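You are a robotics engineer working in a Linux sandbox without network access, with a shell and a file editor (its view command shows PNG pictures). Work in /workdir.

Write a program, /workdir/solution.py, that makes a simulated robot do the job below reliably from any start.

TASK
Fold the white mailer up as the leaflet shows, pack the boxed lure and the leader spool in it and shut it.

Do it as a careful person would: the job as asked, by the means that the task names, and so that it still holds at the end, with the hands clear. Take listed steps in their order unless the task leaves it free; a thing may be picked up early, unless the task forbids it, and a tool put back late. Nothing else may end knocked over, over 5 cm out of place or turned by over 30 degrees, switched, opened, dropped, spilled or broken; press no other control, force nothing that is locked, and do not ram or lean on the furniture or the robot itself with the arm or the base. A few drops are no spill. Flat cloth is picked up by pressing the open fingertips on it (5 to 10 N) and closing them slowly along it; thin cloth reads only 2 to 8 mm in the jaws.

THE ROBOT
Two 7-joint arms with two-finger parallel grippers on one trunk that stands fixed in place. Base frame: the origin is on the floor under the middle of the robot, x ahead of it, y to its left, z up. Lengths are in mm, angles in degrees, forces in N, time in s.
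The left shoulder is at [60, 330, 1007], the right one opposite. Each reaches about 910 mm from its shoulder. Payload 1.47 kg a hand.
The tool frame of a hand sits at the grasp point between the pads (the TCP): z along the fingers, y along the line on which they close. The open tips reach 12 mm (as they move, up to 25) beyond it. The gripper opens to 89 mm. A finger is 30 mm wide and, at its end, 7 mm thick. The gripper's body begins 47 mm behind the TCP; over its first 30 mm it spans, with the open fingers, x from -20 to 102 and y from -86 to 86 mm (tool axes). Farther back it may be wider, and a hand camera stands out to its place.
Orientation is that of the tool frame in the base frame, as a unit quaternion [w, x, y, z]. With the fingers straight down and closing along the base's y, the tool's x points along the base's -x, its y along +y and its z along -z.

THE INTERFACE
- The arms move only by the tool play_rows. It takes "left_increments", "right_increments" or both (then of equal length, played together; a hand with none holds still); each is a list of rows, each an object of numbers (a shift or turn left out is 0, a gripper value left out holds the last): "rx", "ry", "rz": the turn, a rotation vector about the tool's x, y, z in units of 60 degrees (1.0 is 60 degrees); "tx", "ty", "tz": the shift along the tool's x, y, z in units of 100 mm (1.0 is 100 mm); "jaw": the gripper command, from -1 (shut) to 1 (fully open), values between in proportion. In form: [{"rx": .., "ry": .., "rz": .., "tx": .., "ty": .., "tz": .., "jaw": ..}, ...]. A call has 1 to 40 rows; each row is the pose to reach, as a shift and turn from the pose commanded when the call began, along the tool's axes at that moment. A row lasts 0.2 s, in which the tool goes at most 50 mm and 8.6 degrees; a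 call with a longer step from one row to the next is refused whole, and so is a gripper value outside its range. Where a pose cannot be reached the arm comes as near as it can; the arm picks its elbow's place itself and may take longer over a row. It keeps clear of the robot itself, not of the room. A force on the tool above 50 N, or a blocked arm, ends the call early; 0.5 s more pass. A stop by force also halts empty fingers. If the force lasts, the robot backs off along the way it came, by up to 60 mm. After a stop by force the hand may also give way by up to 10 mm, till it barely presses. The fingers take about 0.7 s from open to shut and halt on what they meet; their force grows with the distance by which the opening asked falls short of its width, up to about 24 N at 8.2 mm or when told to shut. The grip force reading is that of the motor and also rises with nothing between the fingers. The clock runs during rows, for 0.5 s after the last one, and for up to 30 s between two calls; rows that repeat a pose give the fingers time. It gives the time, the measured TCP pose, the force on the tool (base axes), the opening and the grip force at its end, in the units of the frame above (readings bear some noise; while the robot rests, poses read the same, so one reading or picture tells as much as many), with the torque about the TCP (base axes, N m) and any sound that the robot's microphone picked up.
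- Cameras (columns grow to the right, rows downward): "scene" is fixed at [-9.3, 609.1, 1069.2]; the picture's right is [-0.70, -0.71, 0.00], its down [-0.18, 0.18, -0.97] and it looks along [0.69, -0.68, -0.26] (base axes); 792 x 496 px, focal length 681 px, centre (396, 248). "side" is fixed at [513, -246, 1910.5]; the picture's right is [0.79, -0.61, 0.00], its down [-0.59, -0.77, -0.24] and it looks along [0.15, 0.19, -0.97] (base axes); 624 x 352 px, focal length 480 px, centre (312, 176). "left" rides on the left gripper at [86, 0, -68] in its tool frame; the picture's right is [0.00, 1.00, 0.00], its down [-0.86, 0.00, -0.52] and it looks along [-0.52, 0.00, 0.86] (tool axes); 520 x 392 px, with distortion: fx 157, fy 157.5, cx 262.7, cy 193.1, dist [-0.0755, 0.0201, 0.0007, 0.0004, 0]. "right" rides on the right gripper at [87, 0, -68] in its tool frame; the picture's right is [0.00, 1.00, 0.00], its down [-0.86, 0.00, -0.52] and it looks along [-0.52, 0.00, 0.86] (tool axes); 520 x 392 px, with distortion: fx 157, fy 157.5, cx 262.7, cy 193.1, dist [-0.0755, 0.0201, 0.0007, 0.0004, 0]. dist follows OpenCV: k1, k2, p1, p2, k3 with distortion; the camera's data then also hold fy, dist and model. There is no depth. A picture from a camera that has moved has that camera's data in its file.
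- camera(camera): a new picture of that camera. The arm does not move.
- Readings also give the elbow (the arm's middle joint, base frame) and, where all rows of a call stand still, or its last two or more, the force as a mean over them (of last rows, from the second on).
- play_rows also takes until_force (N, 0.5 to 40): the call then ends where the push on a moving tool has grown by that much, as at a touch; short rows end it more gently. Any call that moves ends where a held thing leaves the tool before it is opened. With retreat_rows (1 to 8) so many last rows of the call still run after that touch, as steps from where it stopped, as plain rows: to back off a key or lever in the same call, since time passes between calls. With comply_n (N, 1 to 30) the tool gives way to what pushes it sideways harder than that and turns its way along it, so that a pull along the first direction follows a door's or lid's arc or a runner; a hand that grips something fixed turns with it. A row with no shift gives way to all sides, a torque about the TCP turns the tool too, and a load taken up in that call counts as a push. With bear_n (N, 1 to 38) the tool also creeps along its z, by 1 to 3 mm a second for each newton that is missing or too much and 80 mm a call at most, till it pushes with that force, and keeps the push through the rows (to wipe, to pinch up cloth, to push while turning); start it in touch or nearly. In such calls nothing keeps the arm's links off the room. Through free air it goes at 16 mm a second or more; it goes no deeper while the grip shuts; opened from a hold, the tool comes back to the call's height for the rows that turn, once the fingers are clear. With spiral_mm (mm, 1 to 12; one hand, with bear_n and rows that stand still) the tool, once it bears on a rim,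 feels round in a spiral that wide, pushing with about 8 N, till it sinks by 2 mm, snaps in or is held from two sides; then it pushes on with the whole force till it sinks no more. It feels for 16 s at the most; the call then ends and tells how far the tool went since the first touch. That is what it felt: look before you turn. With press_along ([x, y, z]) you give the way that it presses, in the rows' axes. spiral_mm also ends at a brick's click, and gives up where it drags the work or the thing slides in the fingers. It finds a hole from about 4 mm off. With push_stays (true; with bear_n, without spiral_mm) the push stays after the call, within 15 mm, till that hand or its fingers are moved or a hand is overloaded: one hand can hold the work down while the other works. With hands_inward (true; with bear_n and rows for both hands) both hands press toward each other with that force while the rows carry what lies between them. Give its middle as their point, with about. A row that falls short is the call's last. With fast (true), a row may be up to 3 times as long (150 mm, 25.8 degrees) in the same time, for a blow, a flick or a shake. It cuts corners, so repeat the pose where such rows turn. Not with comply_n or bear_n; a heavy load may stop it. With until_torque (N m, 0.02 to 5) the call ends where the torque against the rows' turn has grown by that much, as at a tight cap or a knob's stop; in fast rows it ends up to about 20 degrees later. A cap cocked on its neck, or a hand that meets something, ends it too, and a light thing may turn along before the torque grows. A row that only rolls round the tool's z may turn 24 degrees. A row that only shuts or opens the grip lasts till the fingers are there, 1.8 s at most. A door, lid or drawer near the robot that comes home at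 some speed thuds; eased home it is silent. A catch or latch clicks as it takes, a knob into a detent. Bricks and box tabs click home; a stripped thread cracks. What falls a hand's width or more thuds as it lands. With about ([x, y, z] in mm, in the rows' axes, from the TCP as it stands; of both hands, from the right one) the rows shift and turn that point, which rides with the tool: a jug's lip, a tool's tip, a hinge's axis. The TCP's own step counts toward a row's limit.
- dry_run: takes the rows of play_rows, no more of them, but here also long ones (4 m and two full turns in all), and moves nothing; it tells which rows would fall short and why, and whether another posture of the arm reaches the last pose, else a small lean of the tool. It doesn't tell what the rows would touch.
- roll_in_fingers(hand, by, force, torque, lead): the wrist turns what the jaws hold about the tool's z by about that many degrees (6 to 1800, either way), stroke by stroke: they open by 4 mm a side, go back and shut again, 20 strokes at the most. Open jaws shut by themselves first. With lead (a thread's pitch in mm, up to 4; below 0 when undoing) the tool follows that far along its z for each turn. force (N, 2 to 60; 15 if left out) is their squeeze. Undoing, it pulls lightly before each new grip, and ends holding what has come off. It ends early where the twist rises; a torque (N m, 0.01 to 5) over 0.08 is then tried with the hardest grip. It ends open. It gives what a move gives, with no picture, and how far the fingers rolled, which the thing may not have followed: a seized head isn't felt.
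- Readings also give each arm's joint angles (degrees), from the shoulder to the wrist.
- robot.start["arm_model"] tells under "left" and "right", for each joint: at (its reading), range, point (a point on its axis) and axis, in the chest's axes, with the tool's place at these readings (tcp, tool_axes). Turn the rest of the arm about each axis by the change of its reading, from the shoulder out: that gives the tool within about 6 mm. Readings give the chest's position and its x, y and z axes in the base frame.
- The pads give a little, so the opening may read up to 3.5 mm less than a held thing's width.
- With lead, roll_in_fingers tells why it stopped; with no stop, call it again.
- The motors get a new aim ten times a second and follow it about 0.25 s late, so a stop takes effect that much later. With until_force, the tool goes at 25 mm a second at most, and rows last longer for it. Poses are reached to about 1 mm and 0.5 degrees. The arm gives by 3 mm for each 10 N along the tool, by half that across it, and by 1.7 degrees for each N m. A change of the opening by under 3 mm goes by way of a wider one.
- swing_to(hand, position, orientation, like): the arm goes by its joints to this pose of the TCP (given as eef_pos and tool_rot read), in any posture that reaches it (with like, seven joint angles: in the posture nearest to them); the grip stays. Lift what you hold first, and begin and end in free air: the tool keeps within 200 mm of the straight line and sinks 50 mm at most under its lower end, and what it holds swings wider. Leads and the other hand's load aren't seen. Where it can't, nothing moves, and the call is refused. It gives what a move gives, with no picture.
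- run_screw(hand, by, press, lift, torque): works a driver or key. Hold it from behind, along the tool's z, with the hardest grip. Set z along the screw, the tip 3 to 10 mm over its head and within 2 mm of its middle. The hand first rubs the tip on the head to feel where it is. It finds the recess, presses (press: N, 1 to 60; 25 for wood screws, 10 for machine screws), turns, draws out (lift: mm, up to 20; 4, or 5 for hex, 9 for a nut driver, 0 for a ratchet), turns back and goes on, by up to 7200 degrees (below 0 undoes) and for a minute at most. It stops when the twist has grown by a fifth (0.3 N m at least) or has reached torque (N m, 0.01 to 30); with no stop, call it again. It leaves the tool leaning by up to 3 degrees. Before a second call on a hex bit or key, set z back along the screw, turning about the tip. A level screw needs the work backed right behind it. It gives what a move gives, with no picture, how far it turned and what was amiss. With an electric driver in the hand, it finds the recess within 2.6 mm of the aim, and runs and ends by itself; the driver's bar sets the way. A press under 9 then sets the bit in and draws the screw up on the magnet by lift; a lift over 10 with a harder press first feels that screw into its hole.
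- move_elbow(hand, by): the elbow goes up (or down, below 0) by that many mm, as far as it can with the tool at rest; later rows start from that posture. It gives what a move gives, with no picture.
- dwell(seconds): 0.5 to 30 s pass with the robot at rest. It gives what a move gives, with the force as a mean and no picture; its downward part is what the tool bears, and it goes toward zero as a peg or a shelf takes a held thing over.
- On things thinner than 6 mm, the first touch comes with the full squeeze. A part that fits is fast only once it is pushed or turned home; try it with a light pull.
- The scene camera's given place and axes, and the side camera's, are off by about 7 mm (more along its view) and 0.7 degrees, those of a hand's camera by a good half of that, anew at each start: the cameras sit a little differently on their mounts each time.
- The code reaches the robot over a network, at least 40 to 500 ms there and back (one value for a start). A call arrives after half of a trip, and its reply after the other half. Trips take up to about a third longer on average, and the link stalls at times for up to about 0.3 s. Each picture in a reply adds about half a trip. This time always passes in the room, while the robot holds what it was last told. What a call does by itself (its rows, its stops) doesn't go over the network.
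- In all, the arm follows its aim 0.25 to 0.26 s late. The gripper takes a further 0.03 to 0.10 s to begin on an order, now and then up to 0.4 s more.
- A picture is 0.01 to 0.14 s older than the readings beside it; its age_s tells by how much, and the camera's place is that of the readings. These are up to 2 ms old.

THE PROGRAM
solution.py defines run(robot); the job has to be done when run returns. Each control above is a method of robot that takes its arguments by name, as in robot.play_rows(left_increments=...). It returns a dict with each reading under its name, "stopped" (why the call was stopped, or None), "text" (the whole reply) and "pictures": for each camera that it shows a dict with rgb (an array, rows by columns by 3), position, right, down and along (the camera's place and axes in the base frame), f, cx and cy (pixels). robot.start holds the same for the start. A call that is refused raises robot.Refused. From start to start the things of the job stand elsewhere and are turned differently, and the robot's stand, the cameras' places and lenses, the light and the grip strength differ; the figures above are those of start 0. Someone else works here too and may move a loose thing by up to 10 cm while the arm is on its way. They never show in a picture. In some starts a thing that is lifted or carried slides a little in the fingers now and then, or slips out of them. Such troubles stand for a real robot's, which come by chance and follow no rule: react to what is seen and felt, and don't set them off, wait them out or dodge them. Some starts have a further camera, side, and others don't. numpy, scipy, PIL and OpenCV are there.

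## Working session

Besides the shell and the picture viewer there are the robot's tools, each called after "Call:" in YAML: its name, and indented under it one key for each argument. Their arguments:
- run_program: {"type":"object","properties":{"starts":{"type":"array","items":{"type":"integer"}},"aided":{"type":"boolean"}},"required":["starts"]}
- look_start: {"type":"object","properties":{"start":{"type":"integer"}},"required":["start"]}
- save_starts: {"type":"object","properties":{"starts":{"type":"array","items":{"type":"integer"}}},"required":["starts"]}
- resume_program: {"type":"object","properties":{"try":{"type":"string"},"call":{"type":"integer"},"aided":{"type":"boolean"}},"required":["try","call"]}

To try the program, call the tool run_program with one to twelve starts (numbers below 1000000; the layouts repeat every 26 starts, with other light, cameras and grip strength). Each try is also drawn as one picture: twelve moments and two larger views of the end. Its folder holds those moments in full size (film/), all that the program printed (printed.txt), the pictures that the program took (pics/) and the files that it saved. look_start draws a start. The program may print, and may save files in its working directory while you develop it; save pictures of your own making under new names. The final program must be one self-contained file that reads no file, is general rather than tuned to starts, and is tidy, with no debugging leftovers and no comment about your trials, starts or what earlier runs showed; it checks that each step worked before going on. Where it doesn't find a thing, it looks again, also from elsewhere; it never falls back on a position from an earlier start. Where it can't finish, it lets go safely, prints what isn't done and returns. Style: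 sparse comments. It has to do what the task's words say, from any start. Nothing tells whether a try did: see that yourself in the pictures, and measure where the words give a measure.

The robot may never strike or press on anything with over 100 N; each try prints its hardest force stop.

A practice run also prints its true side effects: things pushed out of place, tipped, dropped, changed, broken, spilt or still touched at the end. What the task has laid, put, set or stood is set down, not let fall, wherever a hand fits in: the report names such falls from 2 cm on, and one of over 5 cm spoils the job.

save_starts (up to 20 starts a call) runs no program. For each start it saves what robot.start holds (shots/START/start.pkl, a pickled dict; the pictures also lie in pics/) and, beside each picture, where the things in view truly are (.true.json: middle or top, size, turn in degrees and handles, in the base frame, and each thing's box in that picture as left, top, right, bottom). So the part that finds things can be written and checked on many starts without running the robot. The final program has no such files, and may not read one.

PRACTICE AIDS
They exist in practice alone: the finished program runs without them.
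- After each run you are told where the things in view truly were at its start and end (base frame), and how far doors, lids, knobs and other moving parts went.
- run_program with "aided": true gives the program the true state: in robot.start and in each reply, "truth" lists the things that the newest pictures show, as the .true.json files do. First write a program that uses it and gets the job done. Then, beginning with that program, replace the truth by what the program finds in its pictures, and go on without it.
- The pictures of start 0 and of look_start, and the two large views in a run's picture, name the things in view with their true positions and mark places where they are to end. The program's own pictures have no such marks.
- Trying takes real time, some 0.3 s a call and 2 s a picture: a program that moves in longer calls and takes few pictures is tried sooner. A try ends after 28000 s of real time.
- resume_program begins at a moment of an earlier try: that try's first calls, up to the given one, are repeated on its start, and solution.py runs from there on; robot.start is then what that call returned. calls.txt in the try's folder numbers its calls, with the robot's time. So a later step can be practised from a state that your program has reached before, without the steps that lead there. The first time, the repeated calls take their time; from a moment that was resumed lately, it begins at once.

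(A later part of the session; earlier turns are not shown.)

```bash
cd /workdir; cat lg; ls runs | tail -6; for s in 23 13 17 19 10; do echo == $s; grep -n -A40 'side 90' runs/050_start$s/log.txt | cut -c1-170 | tail -52; done
```

```text
#!/bin/bash
cd /workdir; n=$(ls runs | tail -1 | cut -c1-3); for d in runs/${n}_*${2}; do echo "== $d"; cut -c1-${W:-200} $d/log.txt | tail -${1:-60}; grep -A8 Traceback $d/printed.txt | tail -4; done
049_start49
050_start10
050_start13
050_start17
050_start19
050_start23
== 23
29:[78] side 90: rF[-0.3 -0.8  0.2] w0 lF[0.7 0.7 2.7] w3 ro=87 rbe=89 rfe=89
30-[79] roll 45: rF[-0.   0.2  0.5] w0 lF[0.6 0.2 2.8] w3 ri=41 rt=16
31-[80] roll 75: rF[ 0.  -0.4  1.7] w0 lF[0.  0.  2.7] w3 ri=55 rt=23 ro=90
32-[81] roll 75: rF[-0.2  0.4  1.8] w54 lF[-0.1 -0.6  2. ] w3 ri=61 ro=86
33-[82] roll 110: rF[0.  0.3 1.6] w48 lF[-0.2 -0.5  3. ] w3 ri=90 ro=88
34-[83] roll 155: rF[0.1 1.4 1.1] w31 lF[-0.8  0.2  2.7] w3 ri=130 ro=90
35-[84] clamp: rF[-0.   1.6  0.3] w10 lF[-1.  -1.4  2.6] w3 tip[ -7.8 -89.7   7.6] ri=121 rt=58
36-[85] clamp: rF[-4.2 -2.1 11.8] w9 lF[ 1.  -0.8  1.3] w3 tip[ -8.  -89.9   7.9] rt=60
37-[86] clamp: rF[-8.8 -4.9 20.6] w9 lF[1.5 0.5 0.9] w3 tip[ -7.7 -89.6   7.8] ri=119
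38-[87] free: rF[ 0.7 -0.1  0.4] w30 lF[0.  0.9 1.2] w3 ri=72 rt=33 ro=50 rbe=81 rfe=86
39-[88] seat: rF[-5.7  0.1 15.7] w0 lF[ 0.9 -0.5  1.3] w3 tip[ -8.8 -86.4  67.4] ri=85 rt=36 ro=37 rfe=85
40-  [89] STOP stopped in row 4 (right hand): the held thing left the tool; the commanded pose is now the measured one
41-[90] side rel: ri=72 rt=33 rbe=75
42:[94] side 90: rF[ 0.2 -1.   1. ] w0 lF[0.2 1.3 3.8] w3 ro=89 rbe=89 rfe=90
43-[95] roll 45: rF[ 0.1 -0.3  0.3] w0 lF[-0.1  0.1  3.1] w3 ro=51 rbe=80 rfe=87
44-[96] roll 75: rF[ 0.1 -0.1  0. ] w0 lF[0.2 0.  3.5] w3 ri=80 rt=35
45-[97] roll 75: rF[ 0.2 -0.1 -0.1] w54 lF[ 0.3 -0.5  3.7] w3 ri=62 rt=28 ro=28 rbe=73 rfe=83
46-[98] roll 110: rF[0.1 0.1 0.1] w48 lF[ 0.1 -0.7  3.4] w3 ri=68 ro=30 rfe=88
47-[99] roll 155: rF[-0.  -0.1  0.4] w31 lF[-0.1 -0.9  3.5] w3 ri=87 rt=35 ro=14 rfe=90
48-[100] clamp: rF[ 0.2 -0.   0.1] w9 lF[ 0.2 -0.7  3.7] w3 tip[-10.9 -86.7   5.9] ro=9
49-[101] clamp: rF[-1.8 -2.5  7.1] w4 lF[1.  0.3 3.6] w3 tip[-10.5 -88.3   3. ] ri=89 rfe=93
50-[102] clamp: rF[-6.6 -5.4 16.9] w4 lF[1.5 0.3 3.2] w3 tip[-10.2 -88.    2.7]
51-[103] free: rF[-0.1  0.2  0.9] w30 lF[0.1 1.1 3.4] w3 ri=70 rt=31 ro=20 rfe=81
52-[104] seat: rF[-0.5  0.4 -0.2] w0 lF[-0.3 -0.7  3.5] w3 tip[-11.5 -86.1  54.8]
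53-[105] side rel:
54:[109] side 90: rF[-0.2 -0.9  0.8] w0 lF[0.2 1.2 3. ] w3 ro=88 rbe=89 rfe=89
55-[110] roll 45: rF[-0.1 -0.4 -0.2] w0 lF[ 0.7 -0.5  3.2] w3 ri=76 rt=34 ro=44 rbe=78 rfe=86
56-[111] roll 75: rF[-0.1 -0.3 -0.1] w0 lF[ 0.  -0.7  2.7] w3 ri=72
57-[112] roll 75: rF[-0.   0.1  0.3] w54 lF[-0.1 -0.6  3.4] w3 ri=65 rt=29 ro=25 rbe=73 rfe=83
58-[113] roll 110: rF[ 0.5  0.  -0.2] w48 lF[-0.3 -0.7  3.3] w3 ro=30 rfe=86
59-[114] roll 155: rF[ 0.1 -0.   0.4] w31 lF[-0.2 -1.1  3.2] w3 ri=78 rt=32 ro=14 rfe=88
60-[115] clamp: rF[ 0.2 -0.1  0.6] w10 lF[-0.2 -0.4  3.3] w3 tip[-10.9 -89.    5.3] ri=84 rt=35 ro=7
61-[116] clamp: rF[-3.9 -2.3  9.4] w4 lF[ 0.9 -0.5  2.7] w3 tip[-11.  -88.4   2.7] ri=88 rfe=92
62-[117] clamp: rF[-8.  -4.6 19.7] w4 lF[2.2 0.3 2.1] w4 tip[-10.4 -88.    2.5]
63-[118] free: rF[ 0.1 -0.9 -0.9] w30 lF[-1.3 -1.1  3.2] w3 ri=70 rt=31 ro=19 rfe=81
64-[119] seat: rF[0.5 0.6 0.5] w0 lF[-0.4 -0.7  2.9] w3 tip[-10.5 -87.7  54.7]
65-[120] side rel:
66-FAILED side
== 13
38-[87] clamp: rF[-7.4 -2.5 20.9] w9 lF[1.7 0.1 7.3] w3 tip[ -6.6 -90.    6.7] ri=100 rt=80
39-[88] free: rF[ 0.5  0.5 -0.5] w30 lF[ 0.3 -0.3  7.9] w3
40-[89] side rel:
41-[90] all rel:
42-[99] pinch F: rF[-2.5 -1.2 10. ] w3 M[589, 10, 741, 0, 0]
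43-[102] left back ear: lF[-0.8  0.1  0.1] w0 lbe=146 B=91
44-[103] ear rel: lbe=76
45-[105] left front ear: lF[0.4 0.8 0. ] w0 lfe=149
46-[106] ear rel: lfe=78
47-[109] side push: lF[0.3 7.  2.4] w48 M[589, 8, 742, 0, 0]
48-[111] side walk: lF[0.4 1.7 1.2] w46 li=43 lt=24 lo=6 M[590, 6, 742, 0, 0]
49-[112] side pinch: lF[ 0.  -0.8  0.1] w3 li=50
50-[113] side lift: lF[-1.6  1.7 -0.3] w3 rF[1.5 0.4 7.4] w3 lfe=86 li=15 lt=8 lo=57 lbe=85 M[592, 9, 741, 0, 0]
51-[115] side rel: lfe=81 li=26 lt=11 lo=28 lbe=76 B=86
52:[118] side 90: lF[-0.   0.9 -0.4] w0 rF[ 0.3 -0.5  7.5] w3 lfe=89 lo=89 lbe=89
53-[119] roll 45: lF[0.3 0.  1.1] w0 rF[ 0.4 -0.5  7.2] w3 li=38 lt=17
54-[120] roll 75: lF[-0.1  0.5  1.6] w0 rF[ 0.1 -0.7  7.2] w3 li=52 lt=25 lo=90
55-[121] roll 75: lF[ 0.6 -0.3  2.1] w55 rF[ 0.1 -0.7  7.4] w3 li=60 lo=84
56-[122] roll 110: lF[ 0.1 -0.2  1.7] w49 rF[ 0.2 -0.6  7.1] w3 li=90 lo=89
57-[123] roll 155: lF[-0.5  0.6  2.7] w31 rF[ 0.  -0.7  6.9] w3 li=130 lt=23
58-[124] clamp: lF[-0.1 -3.   1.4] w11 rF[-0.   0.5  6.7] w3 tip[-6.9 88.7  7.1] li=123 lt=55 M[590, 10, 741, 0, 0]
59-[125] clamp: lF[-6.2  2.4 12.7] w9 rF[0.6 1.  5.8] w3 tip[-6.4 90.5  6.9] li=120 lt=60
60-[126] clamp: lF[-7.8  4.2 20.1] w9 rF[1.2 1.1 5.4] w3 tip[-5.5 90.6  5.2]
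61-[127] free: lF[-0.4  0.6 -0.9] w30 rF[-0.1  1.6  7.1] w3 lfe=87 li=76 lt=33 lo=55 lbe=84
62-  [128] STOP stopped in row 11 (left hand): the held thing left the tool; the commanded pose is now the measured one
63-[129] seat: lF[-5.   0.4 12.9] w0 rF[-0.2  0.1  4.2] w3 tip[-6.8 88.9 64.2] lfe=84 li=86 lt=39 lo=31 lbe=80
64-[130] side rel: li=72
65:[134] side 90: lF[-0.1  0.6  0.6] w0 rF[-0.5  0.   5.1] w3 lfe=89 lt=32 lo=84 lbe=89
66-[135] roll 45: lF[-0.4  0.1  0. ] w0 rF[-0.5 -0.4  5.2] w3 lfe=87 lo=51 lbe=83
67-[136] roll 75: lF[-0.1 -0.2  0.3] w0 rF[-0.3 -0.4  5. ] w3 li=79 lt=34
68-[137] roll 75: lF[-0.1 -0.4  0.6] w54 rF[-0.3 -0.7  5.4] w3 lfe=81 li=76 lt=31 lo=20 lbe=76
69-[138] roll 110: lF[-0.1 -0.2  0.9] w48 rF[-0.4 -0.2  5.1] w3 li=95 lt=37 lo=13
70-[139] roll 155: lF[-1.3 -1.4  3.4] w31 rF[-0.3 -0.1  4.6] w3 lfe=90 li=120 lt=44 lo=-0 lbe=79
71-[140] clamp: lF[-1.4 -1.5  2.7] w9 rF[0.3 1.1 4.1] w3 tip[-9.6 90.4  9.4] lfe=91 li=127 lbe=80
72-[141] clamp: lF[-6.9 -0.3 11.7] w3 rF[2.3 2.  3.4] w3 tip[-10.1  89.5   7.5] li=130
73-[142] clamp: lF[-11.3   1.4  21.4] w3 rF[3.4 2.  2.8] w3 tip[-9.6 89.4  6.5]
74-[143] free: lF[-0.1 -0.6  0.8] w30 rF[-0.2  1.1  4.9] w3 lfe=78 li=77 lt=32 lo=12 lbe=74
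75-[144] seat: lF[ 0.2  0.1 -0.1] w0 rF[-0.2  0.6  5. ] w3 tip[-8.  90.4 56.6]
76-[145] side rel: B=90
77:[149] side 90: lF[0.3 1.3 0.6] w0 rF[ 0.6 -1.5  5.3] w3 lfe=89 lo=86 lbe=89 M[591, 7, 741, 0, 0]
78-[150] roll 45: lF[0.3 0.3 0.3] w0 rF[ 0.1 -0.8  5.4] w3 lfe=85 lo=41 lbe=80
79-[151] roll 75: lF[-0.1 -0.3  0.1] w0 rF[ 0.5 -1.2  5.5] w3
80-[152] roll 75: lF[ 0.1 -0.1 -0. ] w54 rF[-0.3 -1.   5.4] w3 lfe=80 lt=30 lo=20 lbe=76
81-[153] roll 110: lF[-0.6 -0.2  0.7] w48 rF[-0.3 -0.7  5.2] w3 lfe=82 li=97 lt=36 lo=14 M[590, 9, 741, 0, 0]
82-[154] roll 155: lF[-1.  -1.7  2.7] w30 rF[-0.3  0.1  4.8] w3 lfe=89 li=122 lt=43 lo=-0 lbe=79 B=84
83-[155] clamp: lF[-1.5 -1.7  1.8] w8 rF[0.5 1.3 4.6] w3 tip[-9.2 89.3  8.9] lfe=92 li=128 B=87
84-[156] clamp: lF[-7.3  2.1 13.3] w3 rF[2.2 1.9 3.6] w3 tip[-9.6 89.7  7.3] li=131 B=89
85-[157] clamp: lF[-11.1   2.5  20.9] w4 rF[3.5 1.8 3. ] w3 tip[-9.  89.6  5.8] lbe=80
86-[158] free: lF[ 0.3  0.2 -0.2] w30 rF[-0.8  1.1  6.3] w3 lfe=78 li=79 lt=32 lo=12 lbe=75
87-[159] seat: lF[ 0.  -0.1  0.3] w0 rF[-0.4  0.8  5.4] w3 tip[-8.6 90.  58.4]
88-[160] side rel:
89-FAILED side
== 17
29:[79] side 90: rF[-0.4 -1.1 -0.9] w0 lF[-0.4  2.5  9.2] w3 lfe=-0 ri=-3 rfe=89 rt=-0 ro=87 rbe=89 M[593, 15, 742, 0, 0]
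30-[80] roll 45: rF[ 0.2 -1.4  1.3] w0 lF[-0.1  2.3  8.2] w3 ri=30 rt=13 ro=90
31-[81] roll 75: rF[ 0.2 -1.1  1.5] w0 lF[0.  2.2 7.9] w3 ri=57 rt=20
32-[82] roll 75: rF[0.2 0.5 2.1] w54 lF[-0.1  2.2  8.1] w3 ri=65 rt=18 ro=86
33-[83] roll 110: rF[-0.2  0.1  1.6] w48 lF[0.1 1.7 7.6] w3 ri=96 ro=88
34-[84] roll 155: rF[0.2 2.1 2.1] w31 lF[0.1 1.2 7.4] w3 ri=130 rt=24 ro=90 M[592, 13, 741, 0, 0]
35-[85] clamp: rF[ 0.2  2.7 -0.1] w10 lF[ 0.2 -0.9  7.4] w3 tip[ -7.  -89.6   6.8] ri=122 rt=57
36-[86] clamp: rF[-5.9 -2.4 10. ] w9 lF[ 1.  -1.1  6.3] w3 tip[ -6.5 -90.4   6.8] ri=120 rt=60
37-[87] clamp: rF[-7.1 -3.4 17.5] w10 lF[ 1.6 -1.   6.1] w3 tip[ -5.4 -90.4   5.4]
38-[88] free: rF[-0.3 -0.4  1. ] w30 lF[-0.1 -1.2  7.2] w3 ri=75 rfe=87 rt=34 ro=54 rbe=82
39-[89] seat: rF[-4.8  0.4 13.4] w0 lF[ 0.9 -1.4  6.5] w3 tip[ -5.8 -86.   66. ] ri=83 ro=50 rbe=86
40-[90] side rel: ri=73
41:[94] side 90: rF[-0.1 -0.6  0.6] w0 lF[ 0.4 -0.7  6.9] w3 rfe=89 ro=84 rbe=88
42-[95] roll 45: rF[ 0.2  0.4 -0.1] w0 lF[ 0.2 -0.8  6.8] w3 rfe=86 ro=51 rbe=81
43-[96] roll 75: rF[ 0.2 -0.  -0.2] w0 lF[-0.1 -0.4  6.8] w3 ri=79
44-[97] roll 75: rF[0.2 0.2 0.3] w54 lF[ 0.4 -0.5  6.9] w3 ri=76 rfe=80 rt=32 ro=19 rbe=76
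45-[98] roll 110: rF[0.  0.2 0.9] w48 lF[ 0.3 -0.7  6.8] w3 ri=94 rfe=82 rt=38 ro=14
46-[99] roll 155: rF[-0.1  2.4  1.7] w30 lF[ 0.1 -0.3  6.3] w3 ri=119 rfe=89 rt=44 ro=-0 rbe=78
47-[100] clamp: rF[-0.1  3.8  3.2] w8 lF[ 0.3 -1.6  6.1] w3 tip[ -8.5 -87.7   9.5] B=89 ri=129 rfe=91 rt=41
48-[101] clamp: rF[-7.8 -1.6 15. ] w3 lF[ 2.4 -2.5  4.7] w3 tip[ -8.2 -89.5   8.4] ri=130
49-[102] clamp: rF[-10.9  -2.3  20.4] w3 lF[ 3.  -2.7  4.6] w3 tip[ -8.6 -88.2   6.4] B=90 ri=132 rbe=80
50-[103] free: rF[-0.8  0.1  0.9] w30 lF[ 0.6 -1.6  5.8] w3 B=82 ri=79 rfe=77 rt=33 ro=12 rbe=74 M[590, 11, 742, 0, 0]
51-[104] seat: rF[-0.   0.   0.1] w0 lF[-0.1 -1.8  6.5] w3 tip[ -6.7 -89.   57.5]
52-[105] side rel:
53:[109] side 90: rF[-0.4 -1.4  0.8] w0 lF[1.8 1.1 6.2] w3 rfe=89 ro=82 rbe=88 M[593, 14, 741, 0, 0]
54-[110] roll 45: rF[ 0.3  0.1 -0. ] w0 lF[0.9 1.  6.1] w3 rfe=85 ro=39 rbe=76
55-[111] roll 75: rF[ 0.1 -0.1  0.3] w0 lF[1.1 0.4 6.5] w3
56-[112] roll 75: rF[0.1 0.1 0.5] w54 lF[1.1 0.5 6.6] w3 ri=76 rfe=79 rt=30 ro=18
57-[113] roll 110: rF[-0.  -0.1  0.7] w48 lF[1.1 0.3 6.4] w3 ri=95 rfe=81 rt=36 ro=14
58-[114] roll 155: rF[0.5 2.4 1.9] w31 lF[0.4 0.2 6.4] w3 ri=122 rfe=89 rt=41 ro=-0 rbe=78 M[591, 13, 741, 0, 0]
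59-[115] clamp: rF[-0.2  2.2  1.3] w8 lF[ 0.5 -1.   6. ] w3 tip[ -9.3 -90.2   8. ] ri=128 rfe=91 rt=43 rbe=81
60-[116] clamp: rF[-5.5  0.8 12.6] w3 lF[ 2.5 -1.4  4.8] w3 tip[ -9.3 -89.4   8. ]
61-[117] clamp: rF[-6.4 -0.7 18.6] w3 lF[ 3.9 -2.4  4.6] w4 tip[ -7.6 -90.    5.7] F=92 ri=131
62-[118] free: rF[ 0.2 -0.3 -0.6] w30 lF[-1.6 -2.   5.8] w3 F=90 ri=79 rfe=77 rt=33 ro=12 rbe=76 M[590, 11, 742, 0, 0]
63-[119] seat: rF[ 0.   0.2 -0.1] w0 lF[-0.5 -1.6  6.2] w3 tip[ -8.1 -90.1  57. ]
64-[120] side rel:
65-FAILED side
== 19
38-[88] clamp: rF[-6.  -2.6 12.7] w9 lF[ 1.1 -0.8  4.2] w3 tip[ -6.3 -89.6   8. ]
39-[89] clamp: rF[-8.1 -4.7 21.2] w9 lF[ 1.9 -1.1  4.2] w3 tip[ -6.2 -90.4   7.9]
40-[90] free: rF[-0.8 -0.3  0.2] w30 lF[0.  0.4 5.2] w3 ri=98
41-[91] side rel:
42-[92] all rel: M[586, 14, 741, 0, 0]
43-[101] pinch F: rF[-1.3 -0.9  9.9] w3
44-[104] left back ear: lF[-0.6  0.2 -0.1] w0 lbe=143
45-[105] ear rel: lbe=76
46-[107] left front ear: lF[ 1.   0.5 -0.1] w0 lfe=146
47-[108] ear rel: lfe=78
48-[111] side push: lF[0.4 7.  2.3] w47
49-[113] side walk: lF[0.1 1.4 1.1] w46 lo=7 lt=20 li=47 M[587, 12, 742, 0, 0]
50-[114] side pinch: lF[0.3 1.9 0.8] w3 li=54
51-[115] side lift: lF[-0.5  0.4 -1.5] w3 rF[ 0.7 -0.4  7.1] w4 lfe=87 lo=57 lt=6 li=17 lbe=84 M[587, 14, 742, 0, 0]
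52-[117] side rel: lfe=82 lo=31 lt=8 li=27 lbe=76
53:[120] side 90: lF[-0.3  1.   0.7] w0 rF[ 0.2 -0.7  7.7] w4 lfe=89 lo=88 lbe=89
54-[121] roll 45: lF[0.4 0.4 0.5] w0 rF[-0.3 -0.6  7.9] w4 lt=13 li=38
55-[122] roll 75: lF[-0.7 -0.3  2.1] w0 rF[-0.4 -1.   7.3] w4 lo=90 lt=21 li=58
56-[123] roll 75: lF[-0.2 -0.5  1.8] w54 rF[-0.3 -0.5  7. ] w4 lo=87 li=63
57-[124] roll 110: lF[-0.5 -0.2  1.5] w48 rF[-0.3 -0.4  7.1] w4 lo=90 li=92
58-[125] roll 155: lF[-0.  -0.8  1.5] w32 rF[-0.6 -0.6  6.9] w4 lt=19 li=135
59-[126] clamp: lF[ 0.8 -1.2  0.4] w10 rF[-0.3  0.   6.3] w4 tip[-6.6 90.   8.1] lt=57 li=121
60-[127] clamp: lF[-5.7  4.4 12.5] w9 rF[0.2 0.5 6. ] w3 tip[-5.9 89.9  8.2] lt=60
61-[128] clamp: lF[-8.3  6.1 21.1] w9 rF[ 0.8 -0.2  5.6] w3 tip[-5.2 89.6  7.3] li=119
62-[129] free: lF[-1.1 -0.2 -0.3] w30 rF[-0.1  0.9  6.6] w3 lfe=86 lo=51 lt=33 li=75 lbe=83
63-[130] seat: lF[-4.3 -1.2 15.3] w0 rF[0.6 0.9 6.1] w3 tip[-6.3 84.5 66. ] lo=41 lt=35 li=87 lbe=86
64-[131] side rel: lt=33 li=74
65:[135] side 90: lF[0.  0.3 0.8] w0 rF[-0.2  0.3  6.9] w3 lfe=89 lo=84 lbe=89
66-[136] roll 45: lF[-0.2  0.1  0.2] w0 rF[-0.1  0.1  6.9] w3 lfe=86 lo=51 lbe=83
67-[137] roll 75: lF[ 0.   0.1 -0. ] w0 rF[-0.4 -0.3  7.1] w3 li=79
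68-[138] roll 75: lF[ 0.  -0.2  0.7] w54 rF[-0.4 -0.3  6.7] w3 lfe=80 lo=20 lt=31 li=76 lbe=76
69-[139] roll 110: lF[ 0.2 -0.2  0.7] w48 rF[-0.6 -0.1  6.6] w3 lfe=83 lo=15 lt=37 li=94
70-[140] roll 155: lF[-1.6 -1.3  2.6] w31 rF[0.2 0.4 5.9] w3 lfe=89 lo=0 lt=42 li=120 lbe=78
71-[141] clamp: lF[-2.  -2.5  2. ] w8 rF[1.  1.1 5.5] w3 tip[-8.7 89.8  8.9] lfe=92 lt=44 li=127 lbe=80
72-[142] clamp: lF[-5.9  2.8 13.9] w3 rF[2.1 1.4 4.5] w3 tip[-10.6  90.    8.8] lfe=90 lt=42 li=129
73-[143] clamp: lF[-11.2   4.6  24.5] w3 rF[3.  2.  3.7] w3 tip[-10.2  90.5   8.5]
74-[144] free: lF[-0.3 -0.1  0.3] w30 rF[-0.8  0.4  6.8] w3 lfe=78 lo=13 lt=33 li=76 lbe=73 M[585, 15, 742, 0, 0]
75-[145] seat: lF[-0.   0.1 -0.1] w0 rF[-0.6  0.3  6.1] w3 tip[-6.5 90.1 57. ]
76-[146] side rel: B=88
77:[150] side 90: lF[-0.3  1.1  1. ] w0 rF[ 0.2 -1.9  5.2] w3 lfe=89 lo=81 lbe=88 M[587, 12, 741, 0, 0]
78-[151] roll 45: lF[-0.2 -0.1 -0.1] w0 rF[-0.7 -1.2  6. ] w3 lfe=85 lo=39 lbe=78
79-[152] roll 75: lF[-0.2  0.3  0.2] w0 rF[-0.  -1.   5.9] w3
80-[153] roll 75: lF[-0.5 -0.1  0.2] w54 rF[-0.4 -0.8  5.9] w3 lfe=80 lo=19 lt=31 lbe=76 M[586, 14, 741, 0, 0]
81-[154] roll 110: lF[ 0.2 -0.3  0.5] w49 rF[ 0.  -0.8  6. ] w3 lfe=82 lo=14 lt=36 li=95
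82-[155] roll 155: lF[-0.7 -1.5  1.6] w30 rF[-0.1  0.7  5.2] w3 lfe=89 lo=-0 lt=42 li=121 lbe=78 B=84
83-[156] clamp: lF[-2.5 -1.9  3.9] w10 rF[0.7 1.2 4.6] w3 tip[-9.4 88.3  9.7] lfe=92 lt=44 li=126 lbe=80 B=86
84-[157] clamp: lF[-5.   0.7 11.9] w3 rF[2.3 2.1 3.7] w3 tip[-8.8 88.7  8.4] lt=42 li=129
85-[158] clamp: lF[-7.1  0.8 18.5] w3 rF[2.8 2.4 3.3] w3 tip[-8.4 88.6  5.9] li=131 B=89
86-[159] free: lF[-0.1  0.1 -0.4] w30 rF[-1.3  0.4  7. ] w3 lfe=78 lo=12 lt=33 li=78 lbe=75
87-[160] seat: lF[-0.5 -0.3 -0. ] w0 rF[-0.5  0.5  6. ] w3 tip[-8.3 90.  58.7]
88-[161] side rel: B=84
89-FAILED side
== 10
38-[89] free: rF[ 0.9 -0.6 -0.1] w29 lF[-0.5  0.6  0. ] w3 ri=100
39-  [90] heard: click, click
40-[90] seat: rF[-4.8 -1.4 11.9] w0 lF[ 1.1 -0.1  0. ] w3 tip[ -7.6 -89.7  64.1] rt=80
41-[91] side rel:
42-[92] all rel: M[586, 12, 741, 0, 0]
43-[101] pinch F: rF[-1.1 -0.8 10.1] w3
44-[104] left back ear: lF[-0.6  0.1  0.3] w0 lbe=142
45-[105] ear rel: lbe=74
46-[107] left front ear: lF[ 0.7  0.8 -0.4] w0 lfe=146
47-[108] ear rel: lfe=77
48-[111] side push: lF[-0.8  7.3  4. ] w47
49-[113] side walk: lF[0.6 1.5 1. ] w46 lo=7 lt=20 li=45 M[587, 10, 741, 0, 0]
50-[114] side pinch: lF[-1.4 -1.2  0.4] w3 lo=9 lt=22 li=49
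51-[115] side lift: lF[-0.7 -0.5 -4.3] w3 rF[0.7 0.1 7.4] w3 lfe=86 lo=58 lt=6 li=15 lbe=84 M[588, 14, 743, 0, 1]
52-[117] side rel: lfe=81 lo=32 lt=9 li=24 lbe=75 M[587, 13, 741, 0, 0]
53:[120] side 90: lF[-0.4  1.2  0.8] w0 rF[0.2 0.1 7.4] w3 lfe=89 lo=88 lbe=89
54-[121] roll 45: lF[-0.3  0.2  0.6] w0 rF[-0.1 -0.3  7.2] w3 lo=90 lt=15 li=34
55-[122] roll 75: lF[-0.3  1.1  1.5] w0 rF[-0.1 -0.5  7.1] w3 lt=24 li=54
56-[123] roll 75: lF[-0.4 -0.5  2.1] w54 rF[-0.2 -0.3  6.4] w3 lo=87 li=60
57-[124] roll 110: lF[-0.6 -0.3  1.4] w48 rF[-0.1 -0.4  6.6] w3 li=91
58-[125] roll 155: lF[ 0.6 -1.4  1.3] w30 rF[-0.1 -0.4  6.3] w3 lo=90 lt=21 li=133
59-[126] clamp: lF[ 0.3 -2.5  0.2] w10 rF[0.3 0.7 5.8] w3 tip[-7.8 88.8  6.8] lt=55 li=122
60-[127] clamp: lF[-5.6  2.5 10.6] w9 rF[1.2 1.6 5.7] w3 tip[-7.3 90.3  6.6] lt=60 li=120
61-[128] clamp: lF[-7.5  3.1 18. ] w10 rF[1.6 1.4 5. ] w3 tip[-6.7 90.1  5.7]
62-[129] free: lF[-0.3  0.2 -0.4] w30 rF[0.7 0.6 6.9] w3 lfe=86 lo=51 lt=33 li=74 lbe=82
63-[130] seat: lF[-4.9 -0.1 15. ] w0 rF[0.7 0.6 5.6] w3 tip[-6.7 87.8 65.5] lfe=84 lo=33 lt=35 li=88 lbe=78
64-[131] side rel: li=73
65:[135] side 90: lF[-0.2  0.7  0.9] w0 rF[-0.4 -0.5  6.1] w3 lfe=89 lo=85 lt=33 lbe=89
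66-[136] roll 45: lF[ 0.  -0.1  0.1] w0 rF[-0.4 -0.7  5.5] w3 lfe=86 lo=51 lbe=82
67-[137] roll 75: lF[-0.   0.7  0.1] w0 rF[-0.  -0.4  6. ] w3 li=79
68-[138] roll 75: lF[-0.2 -0.1  1. ] w54 rF[-0.5 -0.3  5.4] w3 lfe=80 lo=19 lt=31 li=76 lbe=74
69-[139] roll 110: lF[ 0.1 -0.2  0.7] w48 rF[-0.4 -0.4  5.5] w3 lfe=84 lo=14 lt=37 li=95
70-[140] roll 155: lF[-0.7 -1.2  3.8] w30 rF[-0.3 -0.1  5.3] w3 lfe=89 lo=-0 lt=42 li=120 lbe=78
71-[141] clamp: lF[-1.2 -2.5  2.1] w9 rF[0.6 0.9 4.5] w3 tip[-8.7 89.5  8.8] lfe=92 lt=45 li=126 lbe=80
72-[142] clamp: lF[-7.3  1.3 13.8] w3 rF[2.5 1.6 3.9] w3 tip[-10.4  89.7   7.4] lt=43 li=129
73-[143] clamp: lF[-11.5   2.9  22.6] w3 rF[3.3 2.2 3. ] w3 tip[-10.   88.9   6.1]
74-[144] free: lF[ 0.7  0.2 -0.1] w30 rF[0.  1.4 5.1] w3 lfe=77 lo=9 li=77 lbe=72 M[585, 13, 741, 0, 0]
75-[145] seat: lF[0.  0.2 0.1] w0 rF[-0.3  0.5  4.9] w3 tip[-7.1 90.3 57.1] lt=32
76-[146] side rel: B=90
77:[150] side 90: lF[-0.1  0.4  0.6] w0 rF[-0.  -2.   5.5] w3 lfe=79 lo=16 lt=37 li=91 lbe=75 M[586, 11, 742, 0, 0]
78-[151] roll 45: lF[-0.1 -0.1  0.1] w0 rF[ 0.  -0.9  5.1] w3 lt=32 li=77
79-[152] roll 75: lF[-0.1 -0.1 -0.3] w0 rF[-0.7 -0.6  5.4] w3
80-[153] roll 75: lF[-0.3  0.3 -0.1] w54 rF[-0.5 -0.4  4.9] w3
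81-[154] roll 110: lF[ 0.1 -0.1 -0.2] w48 rF[-0.2 -0.4  4.8] w3 lfe=82
82-[155] roll 155: lF[-0.2  0.2  0. ] w31 rF[-0.1 -0.4  4.7] w3 lfe=85 lo=12
83-[156] clamp: lF[0.  0.1 0.1] w10 rF[-0.5 -0.6  4.8] w3 tip[-8.2 91.3  7.8] lo=6 lbe=71
84-[157] clamp: lF[ 0.3 -0.6  3.1] w3 rF[0.3 0.4 4.6] w3 tip[-7.3 91.   3. ] lfe=89 lo=3 li=81
85-[158] clamp: lF[-4.2  0.8 13.9] w3 rF[0.9 0.7 4. ] w3 tip[-7.2 90.6  2.6]
86-[159] free: lF[-0.2 -0.3 -0.1] w30 rF[ 1.3 -0.3  4.4] w3 lfe=77 lo=11 lt=30 li=72 lbe=69
87-[160] seat: lF[ 0.1 -0.1  0.2] w0 rF[-0.7 -0.   4.9] w3 tip[-8.4 91.  56.7]
88-[161] side rel:
89-FAILED side
```

```bash
cd /workdir; for s in 13 19 10; do echo == $s; grep -A12 -m1 'side 90' runs/050_start$s/log.txt | cut -c1-150 ; done; for d in runs/04[6-9]_*; do echo == $d; grep -E 'roll|clamp|seat|heard|free|FAIL' $d/log.txt | cut -c1-130 | tail -24 | grep -E 'roll 1[3-9]|clamp|seat|heard|free|FAIL'; done | head -120
```

```text
== 13
[79] side 90: rF[-0.4 -1.  -1.6] w0 lF[0.4 2.  8.8] w3 rfe=90 ro=89 ri=-2 rt=0 rbe=89 M[591, 11, 742, 0, 0]
[80] roll 45: rF[ 0.4 -2.   0.8] w0 lF[0.3 1.6 8.3] w3 ri=21 rt=21
[81] roll 75: rF[-0.5 -0.5  1.4] w0 lF[0.8 1.5 8.2] w3 ri=26 rt=48
[82] roll 75: rF[-0.2  0.2  2.1] w54 lF[0.5 1.8 8.5] w3 ri=24 rt=54
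[83] roll 110: rF[ 0.1 -0.1  2.1] w48 lF[0.2 1.8 8.4] w3 ri=30 rt=79 rbe=91
[84] roll 155: rF[-0.   0.9  1.8] w31 lF[0.5 1.7 8.7] w3 B=85 ri=63 rt=92 rbe=89
[85] clamp: rF[0.  3.6 4.3] w11 lF[0.5 0.7 8.3] w3 tip[ -8.4 -88.9  11.1] ri=109 rt=70
[86] clamp: rF[-7.2 -2.8 18. ] w9 lF[ 1.8 -0.2  7.3] w3 tip[ -8.2 -90.   10.6] ri=106 rt=74
  [87] heard: click, click
[87] clamp: rF[-7.4 -2.5 20.9] w9 lF[1.7 0.1 7.3] w3 tip[ -6.6 -90.    6.7] ri=100 rt=80
[88] free: rF[ 0.5  0.5 -0.5] w30 lF[ 0.3 -0.3  7.9] w3
[89] side rel:
[90] all rel:
== 19
[80] side 90: rF[-0.3 -0.8 -1.1] w0 lF[-0.4  2.8  5.6] w3 lo=1 rfe=89 B=82 ro=87 rt=0 rbe=89 ri=3 M[589, 16, 742, 1, 0]
[81] roll 45: rF[ 0.4 -1.6  1. ] w0 lF[-0.3  2.1  5.4] w3 ro=90 rt=29 ri=14
[82] roll 75: rF[-0.6 -0.6  1.9] w0 lF[-0.5  2.1  4.7] w3 rt=56 ri=18
[83] roll 75: rF[0.3 0.3 2. ] w54 lF[-0.5  2.1  5.1] w3 ro=86 rt=64 ri=16
[84] roll 110: rF[-0.1  0.1  2.3] w48 lF[0.1 2.2 5.3] w3 B=83 ro=90 rt=84 rbe=92 ri=26
[85] roll 155: rF[-0.   0.9  1.7] w31 lF[-0.   1.6  5.1] w3 B=85 rt=95 rbe=90 ri=61
  [86] STOP stopped in row 14 (right hand): the held thing left the tool; the commanded pose is now the measured one
  [86] heard: click, click
[87] clamp: rF[-1.2  1.8 -0.2] w10 lF[ 1.2 -0.9  4.5] w3 tip[ -7.2 -90.9   7.8] rt=81 ri=100 M[588, 14, 742, 0, 0]
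[88] clamp: rF[-6.  -2.6 12.7] w9 lF[ 1.1 -0.8  4.2] w3 tip[ -6.3 -89.6   8. ]
[89] clamp: rF[-8.1 -4.7 21.2] w9 lF[ 1.9 -1.1  4.2] w3 tip[ -6.2 -90.4   7.9]
[90] free: rF[-0.8 -0.3  0.2] w30 lF[0.  0.4 5.2] w3 ri=98
[91] side rel:
== 10
[80] side 90: rF[ 0.3 -0.8 -0.8] w0 lF[-0.2  1.1  2.2] w3 ri=2 rt=-1 ro=86 rfe=89 rbe=89
[81] roll 45: rF[-0.1 -2.8  1.6] w0 lF[0.4 1.2 1.9] w3 ri=24 rt=23 ro=90
[82] roll 75: rF[-0.1 -1.   2.1] w0 lF[-0.5  2.   0.6] w3 ri=30 rt=46 M[588, 13, 741, 0, 0]
[83] roll 75: rF[-0.   0.3  2.2] w54 lF[-0.2  0.1  0. ] w3 ri=28 rt=51 ro=88 lo=1
[84] roll 110: rF[ 0.2 -0.1  2.2] w48 lF[-0.  -0.1  0. ] w3 ri=32 rt=77 ro=90
[85] roll 155: rF[-0.5  1.3  0.7] w31 lF[ 0.6 -1.   0. ] w3 ri=66 rt=90
[86] clamp: rF[0.1 2.7 2.9] w9 lF[ 0.2 -1.4 -0.1] w3 tip[ -7.1 -90.2   9.1] ri=107 rt=73
[87] clamp: rF[-6.4 -0.5 14.9] w9 lF[ 1.4 -2.1  0.1] w3 tip[ -7.8 -90.2   9. ] ri=105 rt=75
[88] clamp: rF[-5.5 -1.5 17. ] w9 lF[ 1.8 -1.8 -0.2] w3 tip[ -6.1 -90.1   4.6] ri=102 rt=79
[89] free: rF[ 0.9 -0.6 -0.1] w29 lF[-0.5  0.6  0. ] w3 ri=100
  [90] heard: click, click
[90] seat: rF[-4.8 -1.4 11.9] w0 lF[ 1.1 -0.1  0. ] w3 tip[ -7.6 -89.7  64.1] rt=80
[91] side rel:
== runs/046_start13
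[92] clamp 7 14: rF[-2.1  1.2  1.1] w16 lF[ 0.9 -1.   6.2] w3 tip[ -8.2 -87.5   8.8] ro=89 ri=102 rt=72
[93] clamp 7 9: rF[-1.5  0.6  2.1] w12 lF[ 1.1 -1.1  6. ] w3 tip[ -7.9 -89.6   8.9] ri=108 rt=70
[94] clamp 7 0: rF[-0.2  0.2  2.2] w10 lF[ 0.9 -1.   6.2] w3 tip[ -8.3 -90.    9. ] ri=110
[95] clamp 4 0: rF[-3.  -1.5  7.5] w10 lF[ 1.  -0.3  5.7] w3 tip[ -8.3 -90.    9. ]
[96] clamp 1 0: rF[-5.5 -2.2 14.1] w10 lF[ 1.1 -0.9  5.3] w3 tip[ -8.3 -89.9   8.9]
[97] clamp -2 0: rF[-8.5 -3.8 20.1] w10 lF[ 1.6 -0.8  5.4] w3 tip[ -8.2 -90.9   8.8] rt=71
[139] roll 135: lF[-0.2  0.2  1. ] w42 rF[-0.  -0.5  6.7] w3 li=113 lt=25
[140] roll 155: lF[-0.  -1.   0.9] w32 rF[-0.2 -0.2  6.8] w3 li=130
[143] clamp 7 27: lF[ 0.6 -2.  -0.2] w27 rF[-0.3  0.2  6.6] w3 tip[-6.2 80.8  6.4] lt=29 M[587, 12, 741, 0, 0]
[144] clamp 7 20: lF[-0.1 -3.  -0. ] w21 rF[-0.3  1.1  6.7] w3 tip[-5.4 84.2  6.1] li=127 lt=39
[145] clamp 7 14: lF[ 0.1 -2.6 -0.4] w15 rF[-0.   1.4  6.1] w3 tip[-5.3 87.7  6. ] li=124 lt=49
[146] clamp 7 9: lF[ 0.4 -2.1  0. ] w11 rF[-0.   1.5  6.2] w3 tip[-5.8 89.   6.2] li=122 lt=55 lo=90
[147] clamp 7 0: lF[ 0.8 -1.4 -0.2] w9 rF[0.2 1.9 6.4] w3 tip[-5.5 89.7  6.4] lt=58
[148] clamp 4 0: lF[-0.9 -0.3  3.1] w9 rF[0.1 1.7 6.1] w3 tip[-5.5 90.6  6.2] li=121
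[149] clamp 1 0: lF[-4.   1.5  9.3] w9 rF[0.3 2.  5.7] w3 tip[-5.8 90.1  6.3]
[150] clamp -2 0: lF[-5.9  1.9 15.1] w9 rF[0.6 1.7 5.4] w3 tip[-5.7 90.   6.2]
FAILED left inner=108.30000000000001
== runs/046_start23
[90] clamp 7 0: rF[-0.8  0.2  2.2] w9 lF[ 0.1 -3.2  8.6] w3 tip[ -8.  -90.5   7.5]
[91] clamp 4 0: rF[-3.  -1.2  7.3] w9 lF[ 0.4 -3.5  8.3] w3 tip[ -7.9 -90.5   7.5]
[92] clamp 1 0: rF[-5.8 -1.8 13. ] w9 lF[ 0.4 -2.5  7.9] w3 tip[ -7.5 -90.3   7.4]
[93] clamp -2 0: rF[-6.4 -3.2 17.2] w9 lF[ 0.4 -1.3  7.7] w3 tip[ -7.3 -90.2   7.3]
[136] roll 135: lF[-0.  -0.6  1.7] w42 rF[ 0.1 -0.9  6.7] w3 li=42 lt=90
[137] roll 155: lF[ 0.2 -0.6  2.2] w31 rF[ 0.1 -0.2  6.5] w3 B=86 li=58 lt=96 M[589, 10, 741, 0, 0]
[140] clamp 7 27: lF[ 0.  -1.8  0.5] w28 rF[-0.1 -0.4  6.6] w3 tip[-5.9 80.9  7.2] li=63
[142] clamp 7 20: lF[-0.1 -0.2  0.6] w22 rF[0.3 1.8 5.6] w3 tip[-6.2 84.2  7.1] li=86 lt=81
[144] clamp 7 14: lF[-0.1  0.  -0.1] w14 rF[-1.  -0.2  6.3] w3 tip[-7.4 88.7  6.6] li=99
  [145] heard: click, click
[145] clamp 7 9: lF[ 0.3 -1.7 -0.6] w9 rF[-0.8 -0.3  6.6] w3 tip[-7.3 90.1  6.9]
[146] clamp 7 0: lF[ 0.3 -0.8 -0.2] w9 rF[-0.8 -0.5  6.6] w3 tip[-7.5 90.1  7.3]
[147] clamp 4 0: lF[-1.7 -0.1  4.7] w9 rF[-0.1 -0.3  6.1] w3 tip[-6.9 90.1  7.3]
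[148] clamp 1 0: lF[-3.9  1.  10.1] w9 rF[ 0.1 -0.1  5.8] w3 tip[-6.8 90.   7.3]
[149] clamp -2 0: lF[-6.9  2.9 15.8] w9 rF[0.8 0.3 5.3] w3 tip[-6.6 90.2  7.3]
  [181] heard: click, click
== runs/048_start39
[82] roll 155: rF[-0.  -0.4  8.6] w39 lF[ 0.2 -1.3  0. ] w3 B=85 ro=87 ri=11 rt=93 M[587, 21, 743, 0, 1]
[83] clamp: rF[ 1.   6.7 11.7] w37 lF[ 0.4 -3.5 -0.2] w3 tip[ -3.8 -88.8  19.3] ri=13 rt=96
[84] clamp: rF[-7.   1.5 24.4] w37 lF[ 1.9 -4.3  0. ] w3 tip[ -3.  -88.   19.2] M[587, 19, 743, -1, 1]
[85] clamp: rF[-10.4   0.9  32.4] w38 lF[ 2.  -4.2 -0.1] w3 tip[ -2.4 -87.1  18.5] ri=20 rt=99
[86] free: rF[ 0.  -1.1  0.9] w31 lF[-0.9 -0.7 -0.5] w3 ro=76 ri=8 rt=70 M[587, 21, 743, 0, 1]
[87] seat: rF[-3.2 -1.3  9. ] w0 lF[ 1.6 -0.1 -0.1] w3 tip[ -8.6 -99.2  62. ] B=86 rfe=87 ro=58 ri=12 rt=98 rbe=86
FAILED right inner=64.7
== runs/048_start49
[77] roll 155: rF[-0.1  1.4  1. ] w31 lF[-0.1 -1.3 -0. ] w3 ri=61 rt=94 ro=89
[78] clamp: rF[0.3 2.6 3.8] w9 lF[-0.1 -1.8  0.3] w3 tip[ -6.2 -90.3  10.3] ri=109 rt=71 B=86
[79] clamp: rF[-6.  -1.4 16.4] w9 lF[ 0.9 -2.4  0.1] w3 tip[ -6.1 -90.1  10.4]
  [80] heard: click, click
[80] clamp: rF[-6.  -2.3 20.2] w9 lF[ 1.2 -2.5  0.1] w3 tip[ -5.5 -89.9   6.1] ri=100 rt=80
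[81] free: rF[ 0.2 -0.4 -0.4] w30 lF[ 0.6  0.  -0.3] w3
[82] seat: rF[-4.3 -1.2 10.8] w0 lF[ 1.4 -0.1 -0.1] w3 tip[ -6.5 -92.1  63.8]
[118] roll 155: lF[-0.6 -1.2  1.1] w32 rF[-0.3 -1.4  6.3] w3 lt=89 lo=90 li=66
[119] clamp: lF[ 1.5 -2.7  1.8] w11 rF[-0.3 -0.5  6.2] w3 tip[-5.6 89.6  9.4] lt=69 li=109 M[588, 14, 741, 0, 0]
[120] clamp: lF[-4.3  1.8 14.6] w9 rF[0.4 0.4 5.4] w3 tip[-5.7 90.5  9.5] lt=71
[121] clamp: lF[-7.3  3.3 20.8] w9 rF[0.8 0.6 5. ] w3 tip[-4.6 90.4  6.4] lt=78 li=102
[122] free: lF[ 0.4 -0.6  0.6] w30 rF[0.1 0.3 6.9] w3
  [123] heard: click, click
[123] seat: lF[-4.6  1.6 11.7] w0 rF[0.2 0.1 5.3] w3 tip[-4.9 90.  64. ] lt=81 li=98
  [173] heard: thud
== runs/049_start49
FAILED left inner=146.6
```

```bash
cd /workdir; awk '/def roll_side/,/def walls/' runs/049_start49/solution.py 2>/dev/null || ls runs/049_start49; ls runs/050_start13 | head -30
```

```text
    def roll_side(self, h):
        def lift(a, r=54):
            return pose(-8, *on_wall(a, r, SIDE_Y), (0, 35), -90, pad=1, edge=1)

        def roll(a, r, lean, az, w):
            y, z = on_wall(90 + a, r, np.interp(a, [70, 120], [91, 88]))
            return pose(-8, y + 5 * (a < 80) * -cos(az), z + 63, (0, lean), az, w, pad=1, edge=-sin(az))

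        def clamp(z, w):
            return pose(-8, SIDE_Y + 1.4 - max(w, 9) / 2, z, (0, 0), -180, w)
        nominal(self, back=90, lid=0)
        self.reach(h, lift(9, 110), 110)
        nominal(self, **{NAME[h] + k: None for k in (' inner', ' top', ' outer')})
        self.go(h, [lift(12, 64)] + [lift(a) for a in span(22, 90, 9)] + [lift(90, 68)], speed=10, rest=2)
        rep(self, 'side 90', h, -h)
        nominal(self, **{NAME[h] + k: 90 for k in (' front ear', ' back ear')})
        self.arms.sounds = ''
        for steps in ([(15, 36, 35, -90, 0), (30, 38, 32, -90, 0), (45, 40, 28, -90, 0)], [(60, 42, 20, -90, 0), (75, 46, 10, -100, 0)],
                      [(75, 42, 8, -180, 0), (75, 42, 8, -180, 54)], [(90, 40, 6, -180, 52), (110, 42, 3, -180, 48)],
                      [(135, 47, 0, -180, 41), (155, 54, 0, -180, 31)]):
            self.go(h, [roll(*step) for step in steps], speed=6, rest=2)
            rep(self, f'roll {steps[-1][0]}', h, -h)
        for way in ([clamp(8, 27), clamp(8, 20), clamp(8, 14), clamp(8, 9)], [clamp(8, 4)] * 3 + [clamp(1, 4)], [clamp(-5, 4)]):
            self.go(h, way, speed=2, rest=3)
            rep(self, 'clamp', h, -h, tip=h)
        free = shifted(clamp(8, 0), y=-3, w=30)
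        self.go(h, [clamp(8, 4), free, free, shifted(free, z=70)], speed=12, rest=1)
        rep(self, 'free', h, -h)
        nominal(self, **{NAME[h] + k: 90 for k in (' inner', ' top', ' outer')})
        if self.arms.sounds.count('click') < 2:
            self.go(h, [clamp(78, 0)] * 3 + [clamp(68, 0), clamp(62, 0), clamp(57, 0)], speed=3, rest=3)
            rep(self, 'seat', h, -h, tip=h)
        self.rise(h)
        fresh(self, 'side', NAME[h])
        rep(self, 'side rel')
        expect(self, NAME[h] + ' inner', 172)

    def walls(self):
calls.txt
elbow.txt
film
film.png
log.txt
pics
printed.txt
solution.py
view_007.pkl
view_012.pkl
view_022.pkl
view_027.pkl
view_043.pkl
view_052.pkl
view_056.pkl
view_061.pkl
view_068.pkl
view_077.pkl
view_093.pkl
view_100.pkl
view_107.pkl
view_116.pkl
view_131.pkl
view_132.pkl
view_146.pkl
view_147.pkl
view_161.pkl
```

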